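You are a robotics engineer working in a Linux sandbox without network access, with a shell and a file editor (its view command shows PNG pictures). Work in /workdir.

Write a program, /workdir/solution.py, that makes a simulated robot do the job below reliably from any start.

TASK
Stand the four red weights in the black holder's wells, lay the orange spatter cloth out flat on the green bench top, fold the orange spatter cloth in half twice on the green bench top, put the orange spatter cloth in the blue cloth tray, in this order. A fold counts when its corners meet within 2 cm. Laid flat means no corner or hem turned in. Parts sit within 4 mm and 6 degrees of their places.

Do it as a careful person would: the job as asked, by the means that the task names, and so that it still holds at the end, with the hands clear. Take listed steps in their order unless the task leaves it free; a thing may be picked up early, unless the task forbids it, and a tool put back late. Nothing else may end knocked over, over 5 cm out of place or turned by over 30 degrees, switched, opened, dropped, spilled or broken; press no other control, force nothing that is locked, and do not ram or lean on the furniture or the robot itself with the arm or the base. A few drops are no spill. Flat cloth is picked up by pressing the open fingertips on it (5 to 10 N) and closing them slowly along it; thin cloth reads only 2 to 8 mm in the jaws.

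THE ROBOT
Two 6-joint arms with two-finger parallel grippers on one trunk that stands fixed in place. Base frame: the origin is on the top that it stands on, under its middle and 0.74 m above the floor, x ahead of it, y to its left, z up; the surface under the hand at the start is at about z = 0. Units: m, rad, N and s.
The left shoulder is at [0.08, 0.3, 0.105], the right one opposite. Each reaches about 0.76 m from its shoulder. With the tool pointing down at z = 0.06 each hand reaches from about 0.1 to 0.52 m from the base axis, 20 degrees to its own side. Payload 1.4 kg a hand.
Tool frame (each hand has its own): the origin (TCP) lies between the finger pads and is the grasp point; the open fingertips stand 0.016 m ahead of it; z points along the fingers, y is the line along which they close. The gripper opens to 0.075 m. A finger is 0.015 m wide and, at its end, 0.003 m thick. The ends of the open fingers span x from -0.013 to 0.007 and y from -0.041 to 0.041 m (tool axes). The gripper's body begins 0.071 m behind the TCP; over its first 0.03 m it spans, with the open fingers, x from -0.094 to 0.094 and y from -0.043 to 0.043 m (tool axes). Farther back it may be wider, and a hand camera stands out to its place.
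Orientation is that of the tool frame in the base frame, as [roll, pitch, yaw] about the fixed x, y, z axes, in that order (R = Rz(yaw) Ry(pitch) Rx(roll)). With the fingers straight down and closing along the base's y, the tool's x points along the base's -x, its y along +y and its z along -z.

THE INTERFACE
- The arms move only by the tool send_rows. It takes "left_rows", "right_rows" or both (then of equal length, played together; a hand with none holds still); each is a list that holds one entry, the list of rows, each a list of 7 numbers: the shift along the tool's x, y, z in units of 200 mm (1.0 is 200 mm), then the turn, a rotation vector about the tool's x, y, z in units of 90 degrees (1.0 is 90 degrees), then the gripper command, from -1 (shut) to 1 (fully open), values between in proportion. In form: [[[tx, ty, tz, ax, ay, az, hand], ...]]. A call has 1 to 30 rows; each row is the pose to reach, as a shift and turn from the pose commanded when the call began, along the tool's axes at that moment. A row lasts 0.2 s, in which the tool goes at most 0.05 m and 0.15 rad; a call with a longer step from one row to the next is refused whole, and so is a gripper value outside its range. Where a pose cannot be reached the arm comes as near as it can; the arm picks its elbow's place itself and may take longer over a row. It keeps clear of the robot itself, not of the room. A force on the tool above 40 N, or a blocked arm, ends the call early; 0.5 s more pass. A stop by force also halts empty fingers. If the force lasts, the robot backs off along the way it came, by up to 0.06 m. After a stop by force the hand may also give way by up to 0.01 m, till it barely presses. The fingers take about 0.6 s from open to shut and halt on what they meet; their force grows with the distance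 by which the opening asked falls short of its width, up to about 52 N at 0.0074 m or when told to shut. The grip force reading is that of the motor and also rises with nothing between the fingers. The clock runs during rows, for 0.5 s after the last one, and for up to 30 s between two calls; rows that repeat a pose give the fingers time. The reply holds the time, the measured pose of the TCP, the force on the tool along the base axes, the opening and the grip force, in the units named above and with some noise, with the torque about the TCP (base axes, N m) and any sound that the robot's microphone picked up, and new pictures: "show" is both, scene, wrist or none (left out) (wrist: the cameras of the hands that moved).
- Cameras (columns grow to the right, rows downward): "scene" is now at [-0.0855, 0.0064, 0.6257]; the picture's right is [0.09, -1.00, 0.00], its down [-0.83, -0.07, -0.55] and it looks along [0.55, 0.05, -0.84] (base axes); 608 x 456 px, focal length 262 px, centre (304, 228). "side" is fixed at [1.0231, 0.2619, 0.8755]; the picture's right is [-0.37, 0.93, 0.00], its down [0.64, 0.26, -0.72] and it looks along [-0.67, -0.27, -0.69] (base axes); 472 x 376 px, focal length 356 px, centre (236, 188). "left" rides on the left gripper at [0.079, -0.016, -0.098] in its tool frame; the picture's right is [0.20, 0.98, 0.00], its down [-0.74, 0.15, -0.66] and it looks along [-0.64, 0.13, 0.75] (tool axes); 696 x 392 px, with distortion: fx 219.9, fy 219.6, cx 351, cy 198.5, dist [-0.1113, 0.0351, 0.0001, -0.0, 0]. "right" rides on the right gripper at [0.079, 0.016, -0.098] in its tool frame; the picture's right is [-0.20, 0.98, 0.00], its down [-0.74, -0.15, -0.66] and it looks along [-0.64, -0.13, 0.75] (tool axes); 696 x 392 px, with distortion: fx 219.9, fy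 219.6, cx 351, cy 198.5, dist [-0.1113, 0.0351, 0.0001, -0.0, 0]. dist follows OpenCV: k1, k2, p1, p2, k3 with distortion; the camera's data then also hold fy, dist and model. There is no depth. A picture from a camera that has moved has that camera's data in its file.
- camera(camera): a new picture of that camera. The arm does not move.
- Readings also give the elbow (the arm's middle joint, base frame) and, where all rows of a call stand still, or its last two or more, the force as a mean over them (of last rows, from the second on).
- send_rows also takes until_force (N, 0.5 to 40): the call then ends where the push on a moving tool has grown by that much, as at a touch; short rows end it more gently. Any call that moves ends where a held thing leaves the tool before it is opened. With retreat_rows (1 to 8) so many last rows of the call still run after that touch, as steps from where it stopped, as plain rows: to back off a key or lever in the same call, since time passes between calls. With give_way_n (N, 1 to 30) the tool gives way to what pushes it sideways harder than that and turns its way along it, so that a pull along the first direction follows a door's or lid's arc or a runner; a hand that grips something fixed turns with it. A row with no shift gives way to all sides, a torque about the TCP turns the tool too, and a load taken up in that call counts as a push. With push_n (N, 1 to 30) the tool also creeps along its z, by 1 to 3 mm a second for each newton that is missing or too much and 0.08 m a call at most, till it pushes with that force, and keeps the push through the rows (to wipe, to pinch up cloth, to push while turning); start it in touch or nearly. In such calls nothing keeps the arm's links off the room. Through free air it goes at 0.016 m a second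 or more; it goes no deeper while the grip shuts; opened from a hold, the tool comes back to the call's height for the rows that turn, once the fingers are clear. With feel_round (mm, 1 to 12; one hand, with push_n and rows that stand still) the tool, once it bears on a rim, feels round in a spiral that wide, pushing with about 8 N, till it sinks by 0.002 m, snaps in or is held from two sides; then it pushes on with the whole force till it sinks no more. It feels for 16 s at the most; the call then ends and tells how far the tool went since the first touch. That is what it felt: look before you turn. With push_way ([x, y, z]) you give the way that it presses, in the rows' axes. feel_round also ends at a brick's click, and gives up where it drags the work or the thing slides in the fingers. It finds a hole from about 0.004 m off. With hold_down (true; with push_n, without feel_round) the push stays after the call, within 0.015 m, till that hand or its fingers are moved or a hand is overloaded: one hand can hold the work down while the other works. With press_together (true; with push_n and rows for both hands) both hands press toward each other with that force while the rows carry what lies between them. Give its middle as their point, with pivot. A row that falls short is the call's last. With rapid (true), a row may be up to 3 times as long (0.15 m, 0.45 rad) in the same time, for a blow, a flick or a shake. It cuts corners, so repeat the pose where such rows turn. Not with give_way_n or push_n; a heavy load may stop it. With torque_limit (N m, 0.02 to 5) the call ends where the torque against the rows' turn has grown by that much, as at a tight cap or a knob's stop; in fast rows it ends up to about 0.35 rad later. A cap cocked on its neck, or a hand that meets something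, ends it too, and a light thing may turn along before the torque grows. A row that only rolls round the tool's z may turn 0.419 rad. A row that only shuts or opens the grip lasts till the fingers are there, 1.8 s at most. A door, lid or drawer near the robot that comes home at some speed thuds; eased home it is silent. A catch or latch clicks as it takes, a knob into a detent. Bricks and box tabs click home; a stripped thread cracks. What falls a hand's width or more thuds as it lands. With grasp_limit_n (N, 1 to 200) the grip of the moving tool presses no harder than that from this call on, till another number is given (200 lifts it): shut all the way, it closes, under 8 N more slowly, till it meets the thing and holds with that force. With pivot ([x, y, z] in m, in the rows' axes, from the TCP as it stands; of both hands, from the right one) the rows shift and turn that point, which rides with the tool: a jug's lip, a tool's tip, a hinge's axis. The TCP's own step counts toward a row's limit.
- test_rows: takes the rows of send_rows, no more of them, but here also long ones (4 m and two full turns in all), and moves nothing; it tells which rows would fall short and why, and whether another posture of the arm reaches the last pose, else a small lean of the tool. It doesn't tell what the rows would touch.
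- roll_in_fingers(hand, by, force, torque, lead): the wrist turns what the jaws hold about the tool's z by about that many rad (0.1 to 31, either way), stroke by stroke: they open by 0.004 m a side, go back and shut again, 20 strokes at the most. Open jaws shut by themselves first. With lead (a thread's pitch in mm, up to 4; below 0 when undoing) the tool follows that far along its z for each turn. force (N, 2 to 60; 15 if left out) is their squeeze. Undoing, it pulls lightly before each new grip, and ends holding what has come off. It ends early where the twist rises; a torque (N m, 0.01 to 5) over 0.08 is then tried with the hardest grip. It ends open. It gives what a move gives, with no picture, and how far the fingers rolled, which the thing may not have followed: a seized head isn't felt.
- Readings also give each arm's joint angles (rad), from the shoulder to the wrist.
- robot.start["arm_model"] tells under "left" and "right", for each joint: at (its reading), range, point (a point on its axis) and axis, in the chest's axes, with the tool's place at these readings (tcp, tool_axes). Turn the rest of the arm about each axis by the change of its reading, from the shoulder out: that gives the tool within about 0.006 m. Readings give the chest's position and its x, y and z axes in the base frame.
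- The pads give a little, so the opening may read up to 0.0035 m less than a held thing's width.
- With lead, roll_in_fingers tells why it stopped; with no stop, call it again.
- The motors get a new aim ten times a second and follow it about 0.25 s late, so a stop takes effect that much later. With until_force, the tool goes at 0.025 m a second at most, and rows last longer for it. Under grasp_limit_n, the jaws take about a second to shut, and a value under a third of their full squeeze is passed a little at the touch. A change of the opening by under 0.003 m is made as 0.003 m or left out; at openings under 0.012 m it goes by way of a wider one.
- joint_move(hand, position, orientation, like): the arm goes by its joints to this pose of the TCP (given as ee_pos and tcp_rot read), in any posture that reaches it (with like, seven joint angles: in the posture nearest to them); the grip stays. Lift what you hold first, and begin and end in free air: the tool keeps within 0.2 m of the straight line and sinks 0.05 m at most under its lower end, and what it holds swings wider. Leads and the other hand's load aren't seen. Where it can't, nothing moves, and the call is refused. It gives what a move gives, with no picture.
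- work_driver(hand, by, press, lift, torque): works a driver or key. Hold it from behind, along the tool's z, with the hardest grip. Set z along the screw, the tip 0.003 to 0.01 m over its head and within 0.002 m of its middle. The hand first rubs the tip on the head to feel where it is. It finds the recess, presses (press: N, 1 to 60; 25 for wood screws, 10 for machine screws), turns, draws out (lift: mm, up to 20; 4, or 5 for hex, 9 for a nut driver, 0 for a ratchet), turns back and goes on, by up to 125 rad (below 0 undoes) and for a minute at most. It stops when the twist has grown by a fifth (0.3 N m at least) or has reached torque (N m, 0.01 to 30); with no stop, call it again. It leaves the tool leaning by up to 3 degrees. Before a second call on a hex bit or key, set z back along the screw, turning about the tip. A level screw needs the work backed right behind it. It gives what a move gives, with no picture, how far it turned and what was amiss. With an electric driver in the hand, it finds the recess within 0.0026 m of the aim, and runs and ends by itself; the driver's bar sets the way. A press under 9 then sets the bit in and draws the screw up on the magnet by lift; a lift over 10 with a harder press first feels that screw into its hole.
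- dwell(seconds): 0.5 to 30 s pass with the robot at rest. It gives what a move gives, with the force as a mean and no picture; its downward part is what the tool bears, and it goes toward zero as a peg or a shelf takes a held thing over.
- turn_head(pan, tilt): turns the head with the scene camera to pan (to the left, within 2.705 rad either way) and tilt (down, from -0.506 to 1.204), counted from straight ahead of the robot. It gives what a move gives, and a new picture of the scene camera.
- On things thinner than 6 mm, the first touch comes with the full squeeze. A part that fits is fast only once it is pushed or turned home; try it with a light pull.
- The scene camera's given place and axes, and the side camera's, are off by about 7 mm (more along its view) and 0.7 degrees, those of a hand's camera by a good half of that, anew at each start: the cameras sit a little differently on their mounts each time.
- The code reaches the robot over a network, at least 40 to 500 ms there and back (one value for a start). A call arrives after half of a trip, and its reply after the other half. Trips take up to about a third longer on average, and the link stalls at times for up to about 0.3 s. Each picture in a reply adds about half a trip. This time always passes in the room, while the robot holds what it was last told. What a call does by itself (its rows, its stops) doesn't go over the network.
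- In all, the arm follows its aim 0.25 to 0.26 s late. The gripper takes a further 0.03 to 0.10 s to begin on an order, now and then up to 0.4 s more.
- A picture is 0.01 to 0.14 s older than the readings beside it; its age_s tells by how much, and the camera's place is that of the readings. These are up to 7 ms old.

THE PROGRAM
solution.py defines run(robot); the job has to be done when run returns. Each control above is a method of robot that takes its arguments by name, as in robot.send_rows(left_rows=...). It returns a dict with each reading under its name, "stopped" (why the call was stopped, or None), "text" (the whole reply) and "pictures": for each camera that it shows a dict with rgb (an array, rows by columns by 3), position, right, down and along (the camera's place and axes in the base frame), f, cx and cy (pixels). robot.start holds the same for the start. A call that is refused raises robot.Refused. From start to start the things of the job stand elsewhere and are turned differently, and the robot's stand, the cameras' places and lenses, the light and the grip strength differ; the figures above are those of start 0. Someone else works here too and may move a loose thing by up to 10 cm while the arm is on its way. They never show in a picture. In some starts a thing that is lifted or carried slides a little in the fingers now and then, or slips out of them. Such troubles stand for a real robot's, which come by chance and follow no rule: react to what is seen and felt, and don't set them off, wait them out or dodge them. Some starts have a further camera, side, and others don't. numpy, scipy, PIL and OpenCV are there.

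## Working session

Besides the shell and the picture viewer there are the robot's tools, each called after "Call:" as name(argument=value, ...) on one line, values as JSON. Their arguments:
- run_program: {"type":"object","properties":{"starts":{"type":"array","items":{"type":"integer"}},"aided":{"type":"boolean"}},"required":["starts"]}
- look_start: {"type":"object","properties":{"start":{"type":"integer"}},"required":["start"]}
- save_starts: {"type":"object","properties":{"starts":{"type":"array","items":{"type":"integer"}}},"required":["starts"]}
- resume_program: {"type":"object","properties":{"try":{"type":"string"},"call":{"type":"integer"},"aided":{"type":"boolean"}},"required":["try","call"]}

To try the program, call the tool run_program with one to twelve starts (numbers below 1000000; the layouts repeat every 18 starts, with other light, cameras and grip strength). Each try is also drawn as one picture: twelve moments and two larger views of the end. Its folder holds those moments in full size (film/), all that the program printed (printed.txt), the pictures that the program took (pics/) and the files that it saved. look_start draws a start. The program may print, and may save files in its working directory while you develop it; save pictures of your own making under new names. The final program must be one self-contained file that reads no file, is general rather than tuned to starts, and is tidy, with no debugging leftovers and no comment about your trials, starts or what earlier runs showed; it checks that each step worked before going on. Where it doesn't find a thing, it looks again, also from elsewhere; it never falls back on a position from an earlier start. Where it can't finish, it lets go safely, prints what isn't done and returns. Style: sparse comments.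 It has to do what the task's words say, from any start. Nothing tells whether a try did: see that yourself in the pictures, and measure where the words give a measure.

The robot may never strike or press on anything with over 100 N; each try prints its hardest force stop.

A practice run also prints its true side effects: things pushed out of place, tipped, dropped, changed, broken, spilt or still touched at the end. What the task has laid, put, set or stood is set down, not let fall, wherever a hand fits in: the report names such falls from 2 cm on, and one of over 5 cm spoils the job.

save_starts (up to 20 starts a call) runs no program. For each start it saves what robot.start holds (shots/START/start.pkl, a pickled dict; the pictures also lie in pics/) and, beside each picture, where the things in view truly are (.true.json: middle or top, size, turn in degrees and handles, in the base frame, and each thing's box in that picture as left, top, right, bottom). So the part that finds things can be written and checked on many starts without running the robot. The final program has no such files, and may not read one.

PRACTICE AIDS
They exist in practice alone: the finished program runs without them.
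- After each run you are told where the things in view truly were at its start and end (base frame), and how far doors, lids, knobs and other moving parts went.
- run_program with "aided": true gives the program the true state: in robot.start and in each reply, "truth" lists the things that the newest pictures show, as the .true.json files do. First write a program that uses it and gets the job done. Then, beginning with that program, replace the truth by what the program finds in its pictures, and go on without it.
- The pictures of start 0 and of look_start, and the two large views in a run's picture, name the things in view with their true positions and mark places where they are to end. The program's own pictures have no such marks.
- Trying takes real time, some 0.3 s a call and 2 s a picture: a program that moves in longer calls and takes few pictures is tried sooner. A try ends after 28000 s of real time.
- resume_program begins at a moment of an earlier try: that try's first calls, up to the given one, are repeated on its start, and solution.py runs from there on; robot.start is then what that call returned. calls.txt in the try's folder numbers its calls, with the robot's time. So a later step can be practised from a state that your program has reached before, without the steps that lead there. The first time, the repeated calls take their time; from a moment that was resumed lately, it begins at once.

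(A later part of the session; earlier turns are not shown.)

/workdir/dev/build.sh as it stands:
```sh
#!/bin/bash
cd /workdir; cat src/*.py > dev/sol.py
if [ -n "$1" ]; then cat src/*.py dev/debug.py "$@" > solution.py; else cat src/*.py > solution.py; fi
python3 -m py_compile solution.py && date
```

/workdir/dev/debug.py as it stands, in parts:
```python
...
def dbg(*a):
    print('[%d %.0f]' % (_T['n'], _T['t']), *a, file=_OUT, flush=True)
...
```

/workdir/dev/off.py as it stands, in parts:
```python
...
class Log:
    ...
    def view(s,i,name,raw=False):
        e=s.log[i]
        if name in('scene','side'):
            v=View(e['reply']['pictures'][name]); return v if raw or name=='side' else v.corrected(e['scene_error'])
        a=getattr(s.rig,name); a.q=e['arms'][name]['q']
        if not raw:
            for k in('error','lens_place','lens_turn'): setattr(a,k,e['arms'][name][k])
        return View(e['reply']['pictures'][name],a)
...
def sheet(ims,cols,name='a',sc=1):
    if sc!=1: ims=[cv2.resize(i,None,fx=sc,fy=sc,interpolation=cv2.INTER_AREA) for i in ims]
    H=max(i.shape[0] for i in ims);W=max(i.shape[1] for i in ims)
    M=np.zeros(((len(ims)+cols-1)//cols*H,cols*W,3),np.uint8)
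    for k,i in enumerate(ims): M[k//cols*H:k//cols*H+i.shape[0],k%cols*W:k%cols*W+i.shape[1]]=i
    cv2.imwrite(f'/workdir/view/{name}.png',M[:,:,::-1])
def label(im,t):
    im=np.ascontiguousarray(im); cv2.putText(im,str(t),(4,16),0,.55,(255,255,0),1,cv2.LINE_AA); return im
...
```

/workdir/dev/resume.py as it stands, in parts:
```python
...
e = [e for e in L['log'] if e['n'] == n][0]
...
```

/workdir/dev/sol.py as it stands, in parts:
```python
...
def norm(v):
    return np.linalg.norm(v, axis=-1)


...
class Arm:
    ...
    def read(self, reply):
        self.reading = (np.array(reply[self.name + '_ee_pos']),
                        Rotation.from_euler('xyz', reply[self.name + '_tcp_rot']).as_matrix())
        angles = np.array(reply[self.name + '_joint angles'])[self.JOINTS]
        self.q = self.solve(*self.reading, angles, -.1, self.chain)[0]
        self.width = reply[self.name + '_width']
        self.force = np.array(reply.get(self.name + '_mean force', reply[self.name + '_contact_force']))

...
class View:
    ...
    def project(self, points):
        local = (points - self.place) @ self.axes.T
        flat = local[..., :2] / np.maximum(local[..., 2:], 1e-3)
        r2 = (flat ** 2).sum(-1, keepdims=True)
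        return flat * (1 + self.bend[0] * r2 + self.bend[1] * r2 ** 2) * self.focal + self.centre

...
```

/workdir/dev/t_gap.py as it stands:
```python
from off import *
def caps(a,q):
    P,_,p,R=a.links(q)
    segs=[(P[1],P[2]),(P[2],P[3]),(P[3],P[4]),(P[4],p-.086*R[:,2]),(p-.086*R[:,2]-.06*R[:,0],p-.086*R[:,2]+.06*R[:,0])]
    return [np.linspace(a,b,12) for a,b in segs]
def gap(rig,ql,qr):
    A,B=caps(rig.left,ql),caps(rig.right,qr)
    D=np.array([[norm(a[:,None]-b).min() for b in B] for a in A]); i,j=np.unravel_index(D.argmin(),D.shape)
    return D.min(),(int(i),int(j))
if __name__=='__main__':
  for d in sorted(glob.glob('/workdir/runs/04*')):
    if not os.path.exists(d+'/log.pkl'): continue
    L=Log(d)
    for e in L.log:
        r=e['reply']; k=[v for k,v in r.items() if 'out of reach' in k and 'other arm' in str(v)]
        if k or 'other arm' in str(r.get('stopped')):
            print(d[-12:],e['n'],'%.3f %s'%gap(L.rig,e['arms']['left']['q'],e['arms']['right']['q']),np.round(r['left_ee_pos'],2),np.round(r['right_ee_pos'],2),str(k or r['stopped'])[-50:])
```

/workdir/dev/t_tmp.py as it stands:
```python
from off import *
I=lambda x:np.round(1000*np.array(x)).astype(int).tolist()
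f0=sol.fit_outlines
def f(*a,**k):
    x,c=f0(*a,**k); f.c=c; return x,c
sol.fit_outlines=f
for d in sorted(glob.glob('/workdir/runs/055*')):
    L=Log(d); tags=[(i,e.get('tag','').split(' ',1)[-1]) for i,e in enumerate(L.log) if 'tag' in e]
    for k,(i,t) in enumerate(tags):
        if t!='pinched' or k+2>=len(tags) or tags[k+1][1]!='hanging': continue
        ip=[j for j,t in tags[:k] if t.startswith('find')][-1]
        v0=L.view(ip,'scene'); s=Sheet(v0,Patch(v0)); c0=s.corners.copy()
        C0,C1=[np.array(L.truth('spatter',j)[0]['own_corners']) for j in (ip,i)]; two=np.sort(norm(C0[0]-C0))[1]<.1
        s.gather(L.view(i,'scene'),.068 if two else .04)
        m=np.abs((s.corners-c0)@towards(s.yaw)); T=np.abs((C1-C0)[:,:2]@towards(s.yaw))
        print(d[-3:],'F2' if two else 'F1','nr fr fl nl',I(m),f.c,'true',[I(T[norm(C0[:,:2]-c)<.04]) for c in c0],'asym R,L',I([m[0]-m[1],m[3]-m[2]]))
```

```bash
cd /workdir/dev; cat > /tmp/t_time.py <<'E'
import pickle,glob,numpy as np
for d in sorted(glob.glob('/workdir/runs/067*'))[:12]:
    L=pickle.load(open(d+'/log.pkl','rb'))['log']
    t=np.array([e['reply'].get('t',np.nan) for e in L]); w=np.array([e['wall'] for e in L]); p=np.array([len(e['reply'].get('pictures',{})) for e in L])
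    ok=~np.isnan(t); t,w,pp=t[ok],w[ok],np.cumsum(p)[ok]
    A=np.c_[np.diff(t),np.diff(pp),np.ones(len(t)-1)]; x=np.linalg.lstsq(A,np.diff(w),rcond=None)[0]
    print(d[-3:],'sim %.0f real %.0f pics %d calls %d'%(t[-1],w[-1]-w[0],pp[-1],len(L)),np.round(x,2),'ratio by 100s',[round(float((np.interp(a+100,t,w)-np.interp(a,t,w))/100),1) for a in range(0,int(t[-1])-100,100)])
E
python3 /tmp/t_time.py; cat t_sm.py; cat resume.py
```

```text
187 sim 890 real 4286 pics 119 calls 305 [ 4.57 -0.19  1.07] ratio by 100s [1.8, 4.9, 4.6, 5.1, 3.4, 6.9, 5.4, 6.2]
188 sim 914 real 4487 pics 146 calls 352 [3.27 1.59 5.  ] ratio by 100s [2.0, 5.9, 4.4, 4.1, 4.4, 6.2, 5.7, 5.2, 6.4]
189 sim 910 real 4872 pics 115 calls 323 [ 4.39 -1.84  4.28] ratio by 100s [1.8, 5.0, 6.2, 6.7, 8.5, 4.3, 5.0, 6.3, 4.6]
190 sim 889 real 4073 pics 139 calls 331 [3.83 2.09 1.59] ratio by 100s [1.9, 5.5, 4.1, 4.6, 4.0, 5.5, 5.4, 4.9]
191 sim 998 real 5842 pics 87 calls 357 [ 5.67 -4.12  1.74] ratio by 100s [1.9, 5.5, 6.5, 6.6, 8.2, 4.7, 8.0, 5.3, 5.0]
192 sim 603 real 1009 pics 75 calls 243 [1.25 1.8  0.57] ratio by 100s [1.7, 1.9, 1.6, 1.7, 1.6, 1.5]
193 sim 898 real 4437 pics 114 calls 311 [ 4.08 -0.36  3.34] ratio by 100s [1.8, 4.0, 6.3, 5.1, 7.1, 4.8, 4.4, 5.8]
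194 sim 896 real 4433 pics 130 calls 322 [ 5.97  0.29 -3.98] ratio by 100s [2.1, 5.7, 4.0, 4.1, 5.4, 7.3, 4.5, 5.4]
195 sim 939 real 4480 pics 113 calls 319 [ 4.69 -0.26  0.44] ratio by 100s [1.8, 1.8, 6.0, 4.6, 7.0, 5.4, 4.0, 6.0, 6.0]
196 sim 917 real 5206 pics 84 calls 320 [ 6.34 -4.44 -0.8 ] ratio by 100s [1.9, 4.7, 5.9, 6.7, 8.2, 5.9, 7.9, 4.6, 5.8]
197 sim 926 real 4712 pics 104 calls 336 [ 4.33 -3.33  3.64] ratio by 100s [1.8, 4.6, 6.2, 6.5, 7.5, 5.3, 4.5, 5.8, 3.8]
198 sim 899 real 4438 pics 121 calls 325 [4.78 0.56 0.33] ratio by 100s [1.9, 3.7, 5.9, 4.6, 5.9, 5.2, 4.6, 7.4]
"""reach of all cloth steps on all layouts, against a fake robot"""
from t_gap import *
from lay import LAY
import time
L=Log('/workdir/runs/032_start4'); rig=L.rig
for a in rig.arms: a.error[:]=0
worst=[0]
def call(name,**kw):
    for a in rig.arms: a.q=a.goal_q; a.width=W[0]
    rig.views={a:None for a in rig.arms}
    return {'stopped':None}
W=[.0025]
rig.call=call
_c=Arm.command
def command(self,p,R,press):
    worst[0]=max(worst[0],self.solve(p,R,self.goal_q,.03)[1]); r=_c(self,p,R,press); Q[self.name].append(self.goal_q); return r
Q={'left':[],'right':[]}; G=[(1,0)]
_m=Rig.move
def move(s,plans,*a,**k):
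    for v in Q.values(): v.clear()
    _m(s,plans,*a,**k)
    if len(plans)==2: G[0]=min([G[0]]+[gap(rig,a,b) for a,b in zip(Q['left'],Q['right'])])
Rig.move=move
Arm.command=command
class S:
    def __init__(s,c,yaw,size):
        s.centre=np.array(c[:2]); s.yaw=yaw; s.corners=square(s.centre,s.yaw,size); s.bows=np.zeros(4); s.depths=np.full(2,size[0]); s.widths=np.full(2,size[1])
    def drift(s,*a): return np.zeros(2)
    def turned_in(s,*a): return 0
Cloth.misses=lambda s,sheet,g:{}
last=[0]; _s=Hands.stroke; info=['']
def stroke(s,arm,path,spots,*a):
    last[0]=path; P=_s(s,arm,path,spots,*a)
    if P:
        sp=(P[0][0]-path[0][:2])@turn(UP*path[0][2])[:2,:2]
        info[0]+=' %s(%.0f,%.0f)h%.1f..%.1f l%.1f'%(arm.name[0],*(1000*sp),bearing(-P[0][1][:,0]),bearing(-P[-1][1][:,0]),max(np.arccos(-R[2,2]) for _,R in P))
    else: info[0]+=' x'
    return P
Hands.stroke=stroke

class FP:
    def __init__(s,*a): s.rim=np.array([[END[0],0.]])
END=[0]; sol.Patch=FP; rig.look=lambda *a:None
_sl=Hands.slide
def sl(s,strokes,*a):
    info[0]+=' '+''.join('%s%.2f'%(a_.name[0],v[-1][0][0]) for a_,v in strokes.items() if v); return _sl(s,strokes,*a)
Hands.slide=sl
for k in (0,1,3,6,11,14,17):
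    b=Bench(rig); b.holder,b.tray,b.edge=np.array(LAY[k]['holder']),np.array(LAY[k]['tray']),LAY[k]['far']-.005; b.holder_arm,b.tray_arm=rig.right,rig.left; b.survey=lambda:None
    for a in rig.arms: a.obstacles=b.obstacles
    c=Cloth(rig,b); out=['%d'%k]
    for side in 1,-1:
        y=np.clip(.05*side,*b.lane(HALF/2+.035,.07))
        for d in (.3,):
            rig.park(*rig.arms); worst[0]=0; G[0]=(1,0); END[0]=c.place[0]+d/2; info[0]=''
            try: c.smooth(S([c.place[0],y],0.,(d,.205))); out.append('y%.2f d%.2f gap %.3f%s'%(y,d,*G[0])+info[0]+(' MISS %.3f'%worst[0] if worst[0]>.002 else ''))
            except Stopped as e: out.append('y%.2f !'%y+str(e)+info[0])
    print(' | '.join(out),flush=True)
"""usage: resume.py TRY CALL files...   builds solution.py with the state after that call embedded"""
import sys, pickle, base64, zlib, subprocess, numpy as np
d, n = '/workdir/runs/' + sys.argv[1], int(sys.argv[2])
L = pickle.load(open(d + '/log.pkl', 'rb'))
e = [e for e in L['log'] if e['n'] == n][0]
def plain(x):
    if isinstance(x, dict): return {k: plain(v) for k, v in x.items() if k not in ('rgb', 'text')}
    if isinstance(x, (list, tuple)): return [plain(v) for v in x]
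    if isinstance(x, np.ndarray): return x.tolist()
    if isinstance(x, np.generic): return x.item()
    return x
# the aim is updated after the call returns: take the state logged at the beginning of the next call if there is one
nxt = [x for x in L['log'] if x['n'] == n + 1]
arms = e.get('after') or (nxt[0]['arms'] if nxt and nxt[0]['name'] == 'camera' else e['arms'])
assert e['name'] == 'camera' or 'after' in e or (nxt and nxt[0]['name'] == 'camera'), 'resume at a camera call'
st = plain(dict(start=L['start'], arms=arms, scene_error=e['scene_error'], holder=L['holder'], tray=L['tray'], n=n, extra=e.get('extra', {})))
open('/workdir/dev/_state.py', 'w').write('\n_STATE = ' + repr(st) + '''
_START = _STATE['start']
def resumed(robot):
    class R: start = _START
    rig = Rig(R); rig.robot = robot
    for a in rig.arms:
        for k, v in _STATE['arms'][a.name].items():
            setattr(a, k, tuple(np.array(x) for x in v) if k == 'aim' else np.array(v) if isinstance(v, list) else v)
    rig.scene_error = np.array(_STATE['scene_error']); _T['n'] = _STATE['n']
    b = Bench(rig); b.holder, b.tray = np.array(_STATE['holder']), np.array(_STATE['tray'])
    b.holder_arm, b.tray_arm = sorted(rig.arms, key=lambda arm: norm(arm.base - b.holder[:2]))
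    b.view = rig.look(); b.edge = _STATE['extra'].get('edge') or b.far_edge(b.view)
    for a in rig.arms: a.obstacles = b.obstacles
    return rig, b
''')
subprocess.run(['/workdir/dev/build.sh', 'dev/_state.py'] + sys.argv[3:])
```

```bash
cd /workdir/dev; python3 sum.py '067*' | cut -c1-220 | awk '/^==/{n=0} {n++; if(n<=16) print}'
```

```text
== 67_start187
52/140s d117/172 w268/326 f55 a20 tip end 0.50 apex 0.41 LAY [262-352] [240-324]
103/286s d383/300 w402/334 f67 a67 back [242-332] slide
107/305s d418/404 w410/409 f67 a97 DIAG R 0.50 apex 0.39 LAY [264-276]
142/397s d308/331 w406/396 f27 a78 back [264-280] slide
146/416s d416/413 w414/412 f47 a98 HEM 0.36 LAY [262-266]
162/464s d327/333 w408/415 f7 a82 back [260-266] slide
166/482s d419/413 w412/411 f8 a101 fold
188/536s d213/214 w418/419 f6 a52 (5 6) turn_strip slide
193/561s d418/417 w207/209 f4 a51 (5 5) turn_strip fold
215/619s d323/292 w209/209 f8 a38 (4 5) slide slide
223/653s d419/412 w209/209 f4 a51 (4 5) turn_strip fold
248/720s d309/296 w209/210 f6 a37 (5 8) slide slide
256/754s d418/413 w208/208 f4 a51 (6 8) turn_strip fold
279/810s d286/264 w208/208 f4 a34 (5 7) slide slide
287/845s d420/411 w209/208 f4 a51 (5 7) turn_strip fold
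== 67_start188
53/135s d152/164 w283/303 f72 a19 tip end 0.50 apex 0.37 LAY [266-316] [242-296]
104/274s d361/268 w392/412 f32 a75 back [248-302] slide
108/291s d414/409 w407/402 f33 a97 HEM 0.36 LAY [262-270]
124/329s d336/316 w405/413 f36 a79 back [262-274] slide
128/346s d414/410 w409/406 f33 a99 HEM 0.36 LAY [256-274]
144/385s d340/309 w407/414 f6 a80 back [258-278] slide
148/402s d415/413 w412/406 f6 a100 fold
172/454s d210/209 w418/417 f6 a51 (4 8) turn_strip slide
178/479s d416/414 w206/208 f4 a50 (5 8) turn_strip fold
199/518s d326/294 w208/211 f6 a37 (5 6) slide slide
207/551s d415/410 w208/208 f4 a50 (5 6) turn_strip fold
230/592s d309/267 w208/208 f10 a35 (4 6) slide slide
238/626s d414/410 w209/207 f6 a50 (4 6) turn_strip fold
262/686s d305/268 w208/208 f9 a35 (4 7) slide slide
270/720s d413/410 w208/207 f4 a50 (4 7) turn_strip fold
== 67_start189
55/146s d202/148 w263/294 f61 a22 tip end 0.50 apex 0.36 LAY [278-1000] [258-398] [238-376] !the cloth has not opened!
117/330s d256/310 w167/127 f72 a21 (47 88) tip end 0.44 end 0.49 apex 0.31 LAY [274-310] [256-294]
189/532s d282/345 w393/350 f17 a70 back [260-298] slide
193/550s d412/404 w411/398 f55 a94 HEM 0.35 LAY [256-260]
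209/598s d337/329 w407/410 f6 a82 back [258-262] slide
213/616s d420/406 w414/403 f9 a101 fold
233/665s d214/212 w415/416 f7 a52 (4 4) turn_strip slide
238/689s d418/413 w207/207 f6 a51 (4 4) turn_strip fold
262/745s d300/282 w208/209 f4 a36 (3 8) slide slide
269/778s d418/414 w207/207 f6 a51 (2 7) turn_strip fold
291/826s d307/307 w210/207 f9 a38 (3 8) slide slide
298/859s d417/415 w208/208 f6 a51 (2 9) turn_strip fold
322/908s d310/301 w208/207 f7 a38 (2 7)
== 67_start190
53/133s d194/113 w257/247 f36 a17 tip end 0.50 apex 0.36 LAY [258-298]
101/251s d342/281 w393/415 f9 a75 back [264-298] slide
105/268s d413/413 w406/411 f6 a100 fold
129/322s d208/210 w417/418 f5 a51 (5 8) turn_strip slide
134/346s d412/413 w207/207 f5 a50 (4 8) turn_strip fold
155/384s d305/306 w210/209 f7 a37 (8 8) slide slide
163/416s d413/416 w207/207 f5 a50 (7 7) turn_strip fold
186/459s d306/286 w207/208 f5 a36 (6 11) slide slide !left hand out of reach, approached as far as the arm can!
196/492s d366/357 w207/205 f7 a44 (6 11) slide slide
203/523s d413/417 w207/206 f7 a50 (7 9) turn_strip fold
224/564s d311/306 w208/207 f7 a37 (7 10) slide slide
232/597s d416/414 w208/207 f6 a50 (7 9) turn_strip fold
255/642s d316/302 w208/207 f5 a38 (6 11) slide slide
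263/674s d417/407 w207/208 f6 a50 (7 10) turn_strip fold
287/738s d300/266 w207/207 f11 a35 (6 10) slide !out of reach! slide
== 67_start191
54/143s d156/151 w286/290 f38 a20 tip end 0.50 apex 0.38 LAY [336-378] [330-352] [322-344] !the cloth has not opened!
114/321s d168/175 w365/276 f89 a24 (71 74) tip !row 3 (left hand): the held thing left the tool; the ! end 0.44 end 0.50 apex 0.36 LAY [256-286] [242-284]
187/521s d264/309 w358/304 f11 a55 back [244-284] !out of reach! slide
191/542s d426/414 w370/307 f10 a83 tip end 0.50 apex !right hand out of reach, approached as far as the arm can!
223/630s d412/341 w151/133 f69 a22 tip end !row 3 (right hand): the held thing left the tool; the! 0.50 apex !right hand out of reach, approached as far as the arm can! !the cloth is not in the fingers! !right hand out o
308/870s d199/247 w248/236 f73 a19 tip end 0.50 apex 0.35 LAY [206-254]
356/996s d342/265 w370/399 f17 a72
== 67_start192
== 67_start193
56/153s d293/261 w140/173 f78 a19 tip end 0.50 apex 0.34 LAY [286-384] [258-384]
112/310s d333/345 w331/277 f7 a61 back [264-276] slide
116/329s d413/422 w354/311 f34 a78 DIAG R 0.50 apex !the cloth is not in the fingers! !the cloth is not in the fingers! !row 5 (left hand): the held thing left the tool; the ! 0.38 LAY [284-296]
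179/511s d298/311 w389/398 f18 a71 back [284-298] slide
183/530s d411/411 w414/409 f7 a101 fold
207/588s d212/212 w418/418 f5 a51 (4 6) turn_strip slide !left hand out of reach, approached as far as the arm can! !right hand out of reach, approached as far as the arm can! !left hand out of reach, approached as far a
217/619s d416/418 w206/208 f4 a51 (4 5) turn_strip fold
242/678s d290/263 w206/208 f5 a34 (4 5) slide slide
250/713s d414/413 w208/208 f4 a51 (4 5) turn_strip fold
270/764s d319/303 w207/209 f5 a38 (4 8) slide slide
277/797s d414/414 w208/208 f5 a50 (4 8) turn_strip fold
302/860s d312/279 w208/207 f7 a36 (5 6) slide slide
310/895s d416/412 w209/208 f6 a50 (5 6)
== 67_start194
55/136s d140/130 w269/282 f50 a18 tip !row 2 (left hand): the held thing left the tool; the ! end 0.50 apex !row 3 (right hand): the held thing left the tool; the! 0.38 LAY [260-282]
105/262s d338/310 w360/363 f11 a70 back [260-276] slide
109/281s d415/416 w388/362 f11 a90 DIAG R 0.50 apex 0.40 LAY [250-274]
145/369s d305/351 w408/411 f7 a80 back [254-278] slide
149/388s d413/406 w411/406 f7 a99 fold
173/441s d210/208 w414/419 f5 a51 (2 3) turn_strip slide
179/465s d416/411 w206/207 f5 a50 (3 3) turn_strip fold
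202/525s d305/298 w206/208 f6 a37 (4 10) slide slide
209/557s d416/413 w209/208 f5 a51 (4 9) turn_strip fold
230/610s d280/290 w208/208 f5 a35 (2 5) slide slide
238/643s d408/408 w207/207 f5 a50 (3 4) turn_strip fold
257/696s d310/319 w209/208 f10 a38 (3 4) slide slide
265/729s d409/409 w208/208 f4 a50 (3 4) turn_strip fold
284/769s d297/320 w209/208 f16 a37 (2 4) slide slide
292/802s d400/412 w208/208 f5 a49 (3 3) turn_strip fold
== 67_start195
71/195s d175/191 w339/252 f60 a24 tip end 0.50 apex 0.40 LAY [276-340] !left hand out of reach, approached as far as the arm can!
129/373s d294/290 w168/181 f38 a28 tip !row 2 (left hand): the held thing left the tool; the ! end 0.49 apex 0.39 LAY [286-332] [278-326]
185/531s d319/225 w413/397 f31 a64 back [296-346] slide
189/552s d414/406 w412/393 f33 a97 HEM 0.36 LAY [250-264]
205/594s d351/330 w409/412 f5 a83 back [250-264] slide
209/612s d416/417 w413/400 f7 a100 fold
229/663s d210/212 w417/417 f5 a51 (2 4) turn_strip slide
234/688s d416/414 w209/209 f4 a51 (2 4) turn_strip fold
256/748s d320/294 w210/210 f7 a37 (2 13) slide slide
263/782s d418/413 w209/209 f5 a50 (2 12) turn_strip fold
287/839s d314/278 w208/208 f10 a36 (3 12) slide slide
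295/874s d415/412 w209/208 f4 a50 (2 12) turn_strip fold
318/936s d327/288 w209/209 f11 a37 (3 10)
== 67_start196
56/151s d145/136 w275/304 f42 a20 tip end 0.42 end !row 2 (left hand): the held thing left the tool; the ! 0.46 end 0.50 apex !the cloth is not in the fingers! !the cloth is not in the fingers! !the cloth is not in the f
189/538s d217/221 w266/255 f110 a21 tip !row 3 (left hand): the held thing left the tool; the ! end 0.51 apex 0.38 LAY [288-342] [266-322]
246/688s d339/261 w376/337 f13 a63 back [266-320] slide
250/707s d410/405 w417/409 f75 a92 HEM 0.38 LAY !the cloth is not in the fingers!
268/775s d229/269 w249/259 f96 a24 tip end 0.51 apex 0.35 LAY [298-322] [272-306]
319/914s d328/281 w359/417 f10 a71
== 67_start197
58/152s d275/306 w168/120 f36 a20 tip end 0.49 apex 0.35 LAY [280-1000] [260-1000] [246-368] !the cloth has not opened!
117/331s d348/264 w220/161 f84 a26 tip end 0.45 end 0.46 end !the cloth is not in the fingers! 0.50 apex 0.41 LAY [264-296]
217/587s d341/276 w406/410 f9 a75 back [266-304] slide
221/606s d411/411 w410/406 f11 a100 fold HEM 0.38 LAY [250-252]
239/653s d340/340 w405/410 f10 a83 back [252-256] slide
243/670s d412/415 w407/404 f12 a100 fold HEM 0.36 LAY [256-262]
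261/719s d328/335 w406/415 f11 a81 back [258-264] slide
265/736s d412/414 w412/402 f10 a100 fold tip end 0.50 apex 0.38 LAY [264-278]
311/857s d334/307 w406/411 f11 a79 back [266-278] slide
315/876s d413/409 w411/408 f10 a100 fold
335/923s d208/208 w415/419 f7 a51 (6 21)
== 67_start198
60/156s d145/115 w337/271 f38 a19 tip end 0.49 apex 0.36 LAY [294-382] [272-366] [238-340]
116/305s d375/314 w362/362 f83 a59 back [246-348] slide
120/324s d407/407 w413/399 f103 a87 tip end 0.50 apex !the cloth is not in the fingers! !the cloth is not in the fingers! 0.38 LAY [276-290]
187/500s d298/319 w406/413 f5 a76 back [278-294] slide
191/519s d415/414 w414/407 f6 a100 fold
215/573s d209/210 w417/416 f5 a51 (4 24) turn_strip slide
220/597s d417/416 w207/208 f6 a51 (4 24) turn_strip fold
239/646s d310/319 w208/208 f5 a38 (4 27) slide slide
247/679s d415/415 w207/207 f5 a50 (4 26) turn_strip fold
268/730s d308/308 w208/207 f9 a37 (4 24) slide slide
276/764s d412/417 w207/206 f6 a50 (2 25) turn_strip fold
297/814s d286/278 w208/207 f5 a34 (3 23) slide slide
305/848s d416/414 w207/206 f7 a51 (3 24) turn_strip fold
324/897s d313/288 w205/236 f25 a38 (24 68)
```

```bash
cd /workdir; cat > /tmp/t_turn.py <<'E'
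import re,glob,ast,numpy as np
for d in sorted(glob.glob('/workdir/runs/06[17]*')+glob.glob('/workdir/runs/05[5-9]*')+glob.glob('/workdir/runs/060*')):
    try: lines=open(d+'/dbg.txt').read().split('\n')
    except: continue
    T=[];last=None;sh=None
    for l in lines:
        m=re.match(r'\[(\d+) (\d+)\]\s+(.*)',l)
        if not m: continue
        n,t,s=m.groups()
        if s.startswith('TURNED'): T.append(int(s.split()[2])); nn=n
        elif s.startswith('SHEET'): sh=s[s.index('flaw'):]
        elif s.startswith('TRUE'):
            C=np.array(ast.literal_eval(s[s.index('[['):s.index(']]')+2]))
            if T: print(d[-12:],nn,T,'z',np.round(1000*last[0][:,2]).astype(int),last[1],last[2],sh,'->',s.split('gaps')[1][:10]); T=[]
            last=(C,s.split(']]')[1].split('gaps')[0],s.split('gaps')[1])
E
python3 /tmp/t_turn.py
```

```text
055_start156 108 [10, 2, 6, 9] z [1 1 1 1]  0.97   [404 404 411 415 569 587] flaw 0.0072 area 0.991 ->  [  6   8 
055_start157 297 [3, 4, 6, 5] z [10  2  2 11]  0.99   [406 407 408 416 578 579] flaw 0.0075 area 1.021 ->  [  2  11 
055_start158 108 [2, 4, 3, 9] z [7 1 8 2]  0.99   [406 408 411 412 572 586] flaw 0.0083 area 1.005 ->  [  8  10 
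055_start159 183 [7, 4, 4, 10] z [1 1 3 1]  0.98   [405 409 411 415 580 580] flaw 0.0057 area 1.013 ->  [ 12  19 
055_start160 173 [9, 4, 4, 2] z [1 8 1 1]  0.98   [406 408 413 414 579 582] flaw 0.0059 area 1.011 ->  [  3   4 
055_start161 249 [7, 5, 8, 11] z [ 1 11  5  1]  0.97   [395 401 408 411 569 573] flaw 0.0133 area 0.994 ->  [ 19  21 
055_start162 134 [8, 4, 0, 4] z [4 1 1 2]  0.98   [406 411 412 415 574 589] flaw 0.0069 area 1.007 ->  [  7   9 
055_start162 223 [2, 3, 3, 9] z [1 3 9 1]  0.96   [394 405 414 415 570 582] flaw 0.0094 area 0.985 ->  [  2   6 
055_start163 138 [7, 13, 4, 6] z [1 1 5 2]  0.99   [394 403 411 415 561 587] flaw 0.0111 area 1.032 ->  [343 349 
055_start163 161 [10, 13, 5, 5] z [1 1 6 2]  0.99   [396 402 409 414 561 585] flaw 0.0120 area 1.033 ->  [  3  22 
055_start164 107 [5, 6, 0, 9] z [7 1 1 1]  0.98   [405 406 412 414 574 584] flaw 0.0054 area 1.014 ->  [  2   4 
055_start165 143 [2, 3, 3, 7] z [1 1 3 3]  0.98   [398 407 412 415 571 583] flaw 0.0132 area 0.993 ->  [  7   7 
055_start166 155 [11, 4, 2, 6] z [3 2 1 1]  0.97   [401 406 410 416 572 583] flaw 0.0106 area 0.985 ->  [  2  13 
061_start169 183 [15, 3, 3, 4] z [ 1  1  8 20]  0.99   [394 404 412 414 565 584] flaw 0.0093 area 1.012 ->  [328 360 
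061_start169 228 [11, 4, 3, 7] z [ 7  1  9 19]  0.98   [402 403 408 411 568 580] flaw 0.0072 area 1.008 ->  [ 13  31 
061_start170 113 [6, 2, 6, 8] z [1 1 1 2]  0.98   [405 408 412 414 573 586] flaw 0.0055 area 1.012 ->  [  2   5 
061_start173 293 [2, 5, 6, 8] z [12  5 13  1]  0.97   [394 401 409 411 568 574] flaw 0.0067 area 0.986 ->  [  7  13 
061_start174 147 [5, 6, 0, 6] z [2 1 1 1]  1.0   [406 409 414 416 581 582] flaw 0.0072 area 1.016 ->  [  2   3 
061_start175 156 [7, 0, 5, 4] z [4 1 9 1]  0.99   [407 409 413 414 581 582] flaw 0.0088 area 1.011 ->  [  2   5 
061_start179 207 [7, 6, 4, 9] z [1 4 1 3]  0.99   [407 408 412 413 576 584] flaw 0.0076 area 1.005 ->  [  4   5 
061_start181 169 [12, 15, 3, 8] z [23 11  1  1]  0.98   [389 397 401 415 564 569] flaw 0.0131 area 1.010 ->  [330 342 
061_start181 209 [11, 9, 4, 4] z [13 11  1  2]  0.98   [402 404 405 412 573 575] flaw 0.0082 area 1.016 ->  [  4   5 
061_start182 105 [3, 6, 2, 11] z [6 1 6 1]  0.97   [404 406 407 413 568 585] flaw 0.0088 area 1.007 ->  [  9  10 
061_start182 224 [13, 4, 8, 9] z [5 3 1 1]  0.99   [406 407 414 414 580 581] flaw 0.0072 area 1.024 ->  [326 346 
061_start182 246 [9, 5, 7, 9] z [6 3 1 1]  0.98   [406 407 414 415 578 582] flaw 0.0064 area 1.019 ->  [  4   5 
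061_start183 130 [4, 2, 1, 10] z [1 1 9 3]  0.99   [406 411 411 413 574 586] flaw 0.0049 area 1.005 ->  [  6   8 
061_start184 191 [6, 3, 7, 9] z [1 7 1 1]  0.97   [403 404 415 416 578 581] flaw 0.0076 area 0.999 ->  [  2   4 
061_start186 137 [4, 10, 6, 3] z [1 1 6 2]  0.98   [400 406 412 414 569 586] flaw 0.0084 area 0.999 ->  [ 15  22 
067_start187 168 [7, 6, 3, 12] z [3 1 3 5]  0.98   [403 409 412 414 578 581] flaw 0.0089 area 1.018 ->  [  5   6 
067_start188 150 [2, 3, 3, 9] z [1 1 6 7]  0.99   [407 410 411 413 575 586] flaw 0.0063 area 1.004 ->  [  4   8 
067_start189 215 [4, 7, 3, 11] z [1 1 1 1]  0.97   [403 410 412 412 577 581] flaw 0.0090 area 1.010 ->  [  4   4 
067_start190 107 [1, 4, 4, 8] z [2 1 5 1]  0.99   [405 410 410 414 577 583] flaw 0.0064 area 1.004 ->  [  5   8 
067_start193 185 [6, 2, 6, 4] z [ 2  8 11  1]  0.99   [406 408 412 412 578 581] flaw 0.0071 area 1.011 ->  [  4   6 
067_start194 151 [7, 4, 3, 5] z [1 1 1 1]  0.98   [404 407 408 415 578 578] flaw 0.0073 area 0.999 ->  [  2   3 
067_start195 211 [7, 3, 8, 10] z [2 1 1 6]  0.98   [400 410 413 416 573 586] flaw 0.0074 area 1.005 ->  [  2   4 
067_start197 223 [8, 4, 20, 9] z [1 1 1 6]  0.98   [389 394 406 412 554 578] flaw 0.0115 area 1.002 ->  [335 353 
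067_start197 245 [10, 3, 20, 9] z [1 1 1 6]  0.98   [389 396 403 414 553 580] flaw 0.0126 area 1.001 ->  [333 348 
067_start197 267 [5, 4, 18, 5] z [1 1 1 6]  0.98   [387 398 409 416 556 582] flaw 0.0103 area 1.002 ->  [311 343 
067_start197 317 [4, 14, 4, 8] z [1 1 1 1]  0.98   [393 396 407 408 550 583] flaw 0.0102 area 1.003 ->  [  6  21 
067_start198 193 [7, 4, 0, 5] z [2 1 8 4]  0.98   [407 407 410 415 577 582] flaw 0.0061 area 1.008 ->  [  4  24 
```

```bash
cd /workdir/dev; ./build.sh >/dev/null; cat > /tmp/t_v.py <<'E'
from off import *
ims=[]
for d,lo,hi in (('067_start198',191,223),('067_start195',229,238),('067_start190',129,137)):
    L=Log('/workdir/runs/'+d)
    for i,e in enumerate(L.log):
        if not lo<=e['n']<=hi or 'tag' not in e: continue
        if not ('hover' in e['tag'] or 'find' in e['tag']): continue
        T=[t for t in e['reply'].get('truth',[]) if 'spatter' in t['name']]
        if not T: continue
        C=np.array(T[0]['own_corners']); D=norm(C[:,None]-C)+np.eye(4)
        pairs=[(D[a,b],a,b) for a in range(4) for b in range(a) if D[a,b]<.05]
        if pairs: _,a,b=max(pairs); P=C[[a,b]]
        else: P=C[[np.argmax(C[:,2])]]
        for cam in e['reply']['pictures']:
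            v=L.view(i,cam); u=v.project(P); m=u.mean(0)
            if not(0<m[0]<v.rgb.shape[1] and 0<m[1]<v.rgb.shape[0]): continue
            im=cv2.getRectSubPix(v.rgb,(80,80),tuple(map(float,m))); im=cv2.resize(im,None,fx=3.5,fy=3.5,interpolation=cv2.INTER_CUBIC)
            im=np.clip(im*(200/np.percentile(im[...,0],95)),0,255).astype(np.uint8)
            for q in u: cv2.circle(im,tuple(((q-m+40)*3.5).astype(int)),2,(255,255,255),-1)
            ims.append(label(im,'%s %s %s'%(d[-3:],e['tag'],cam)))
sheet(ims,5)
E
PYTHONPATH=. python3 /tmp/t_v.py
```

```text
Traceback (most recent call last):
  File "/tmp/t_v.py", line 1, in <module>
    from off import *
  File "/workdir/dev/off.py", line 1, in <module>
    from sol import *
  File "/workdir/dev/sol.py", line 7, in <module>
    import cv2
ModuleNotFoundError: No module named 'cv2'
```

View /workdir/view/a.png

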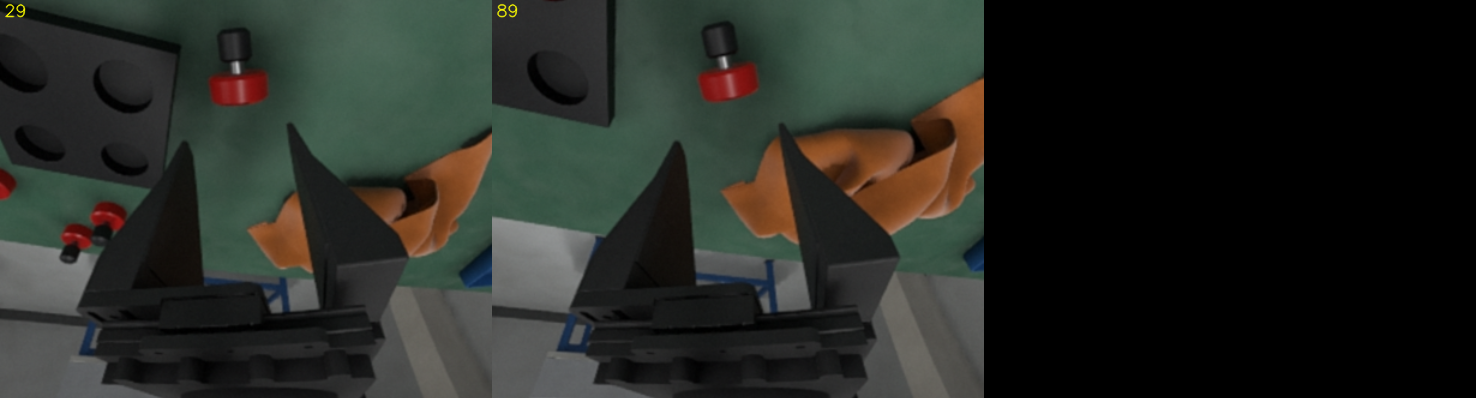

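```bash
cd /workdir/dev; cp /tmp/t_v.py t_tmp.py; python3 t_tmp.py
```

```text
(no output)
```

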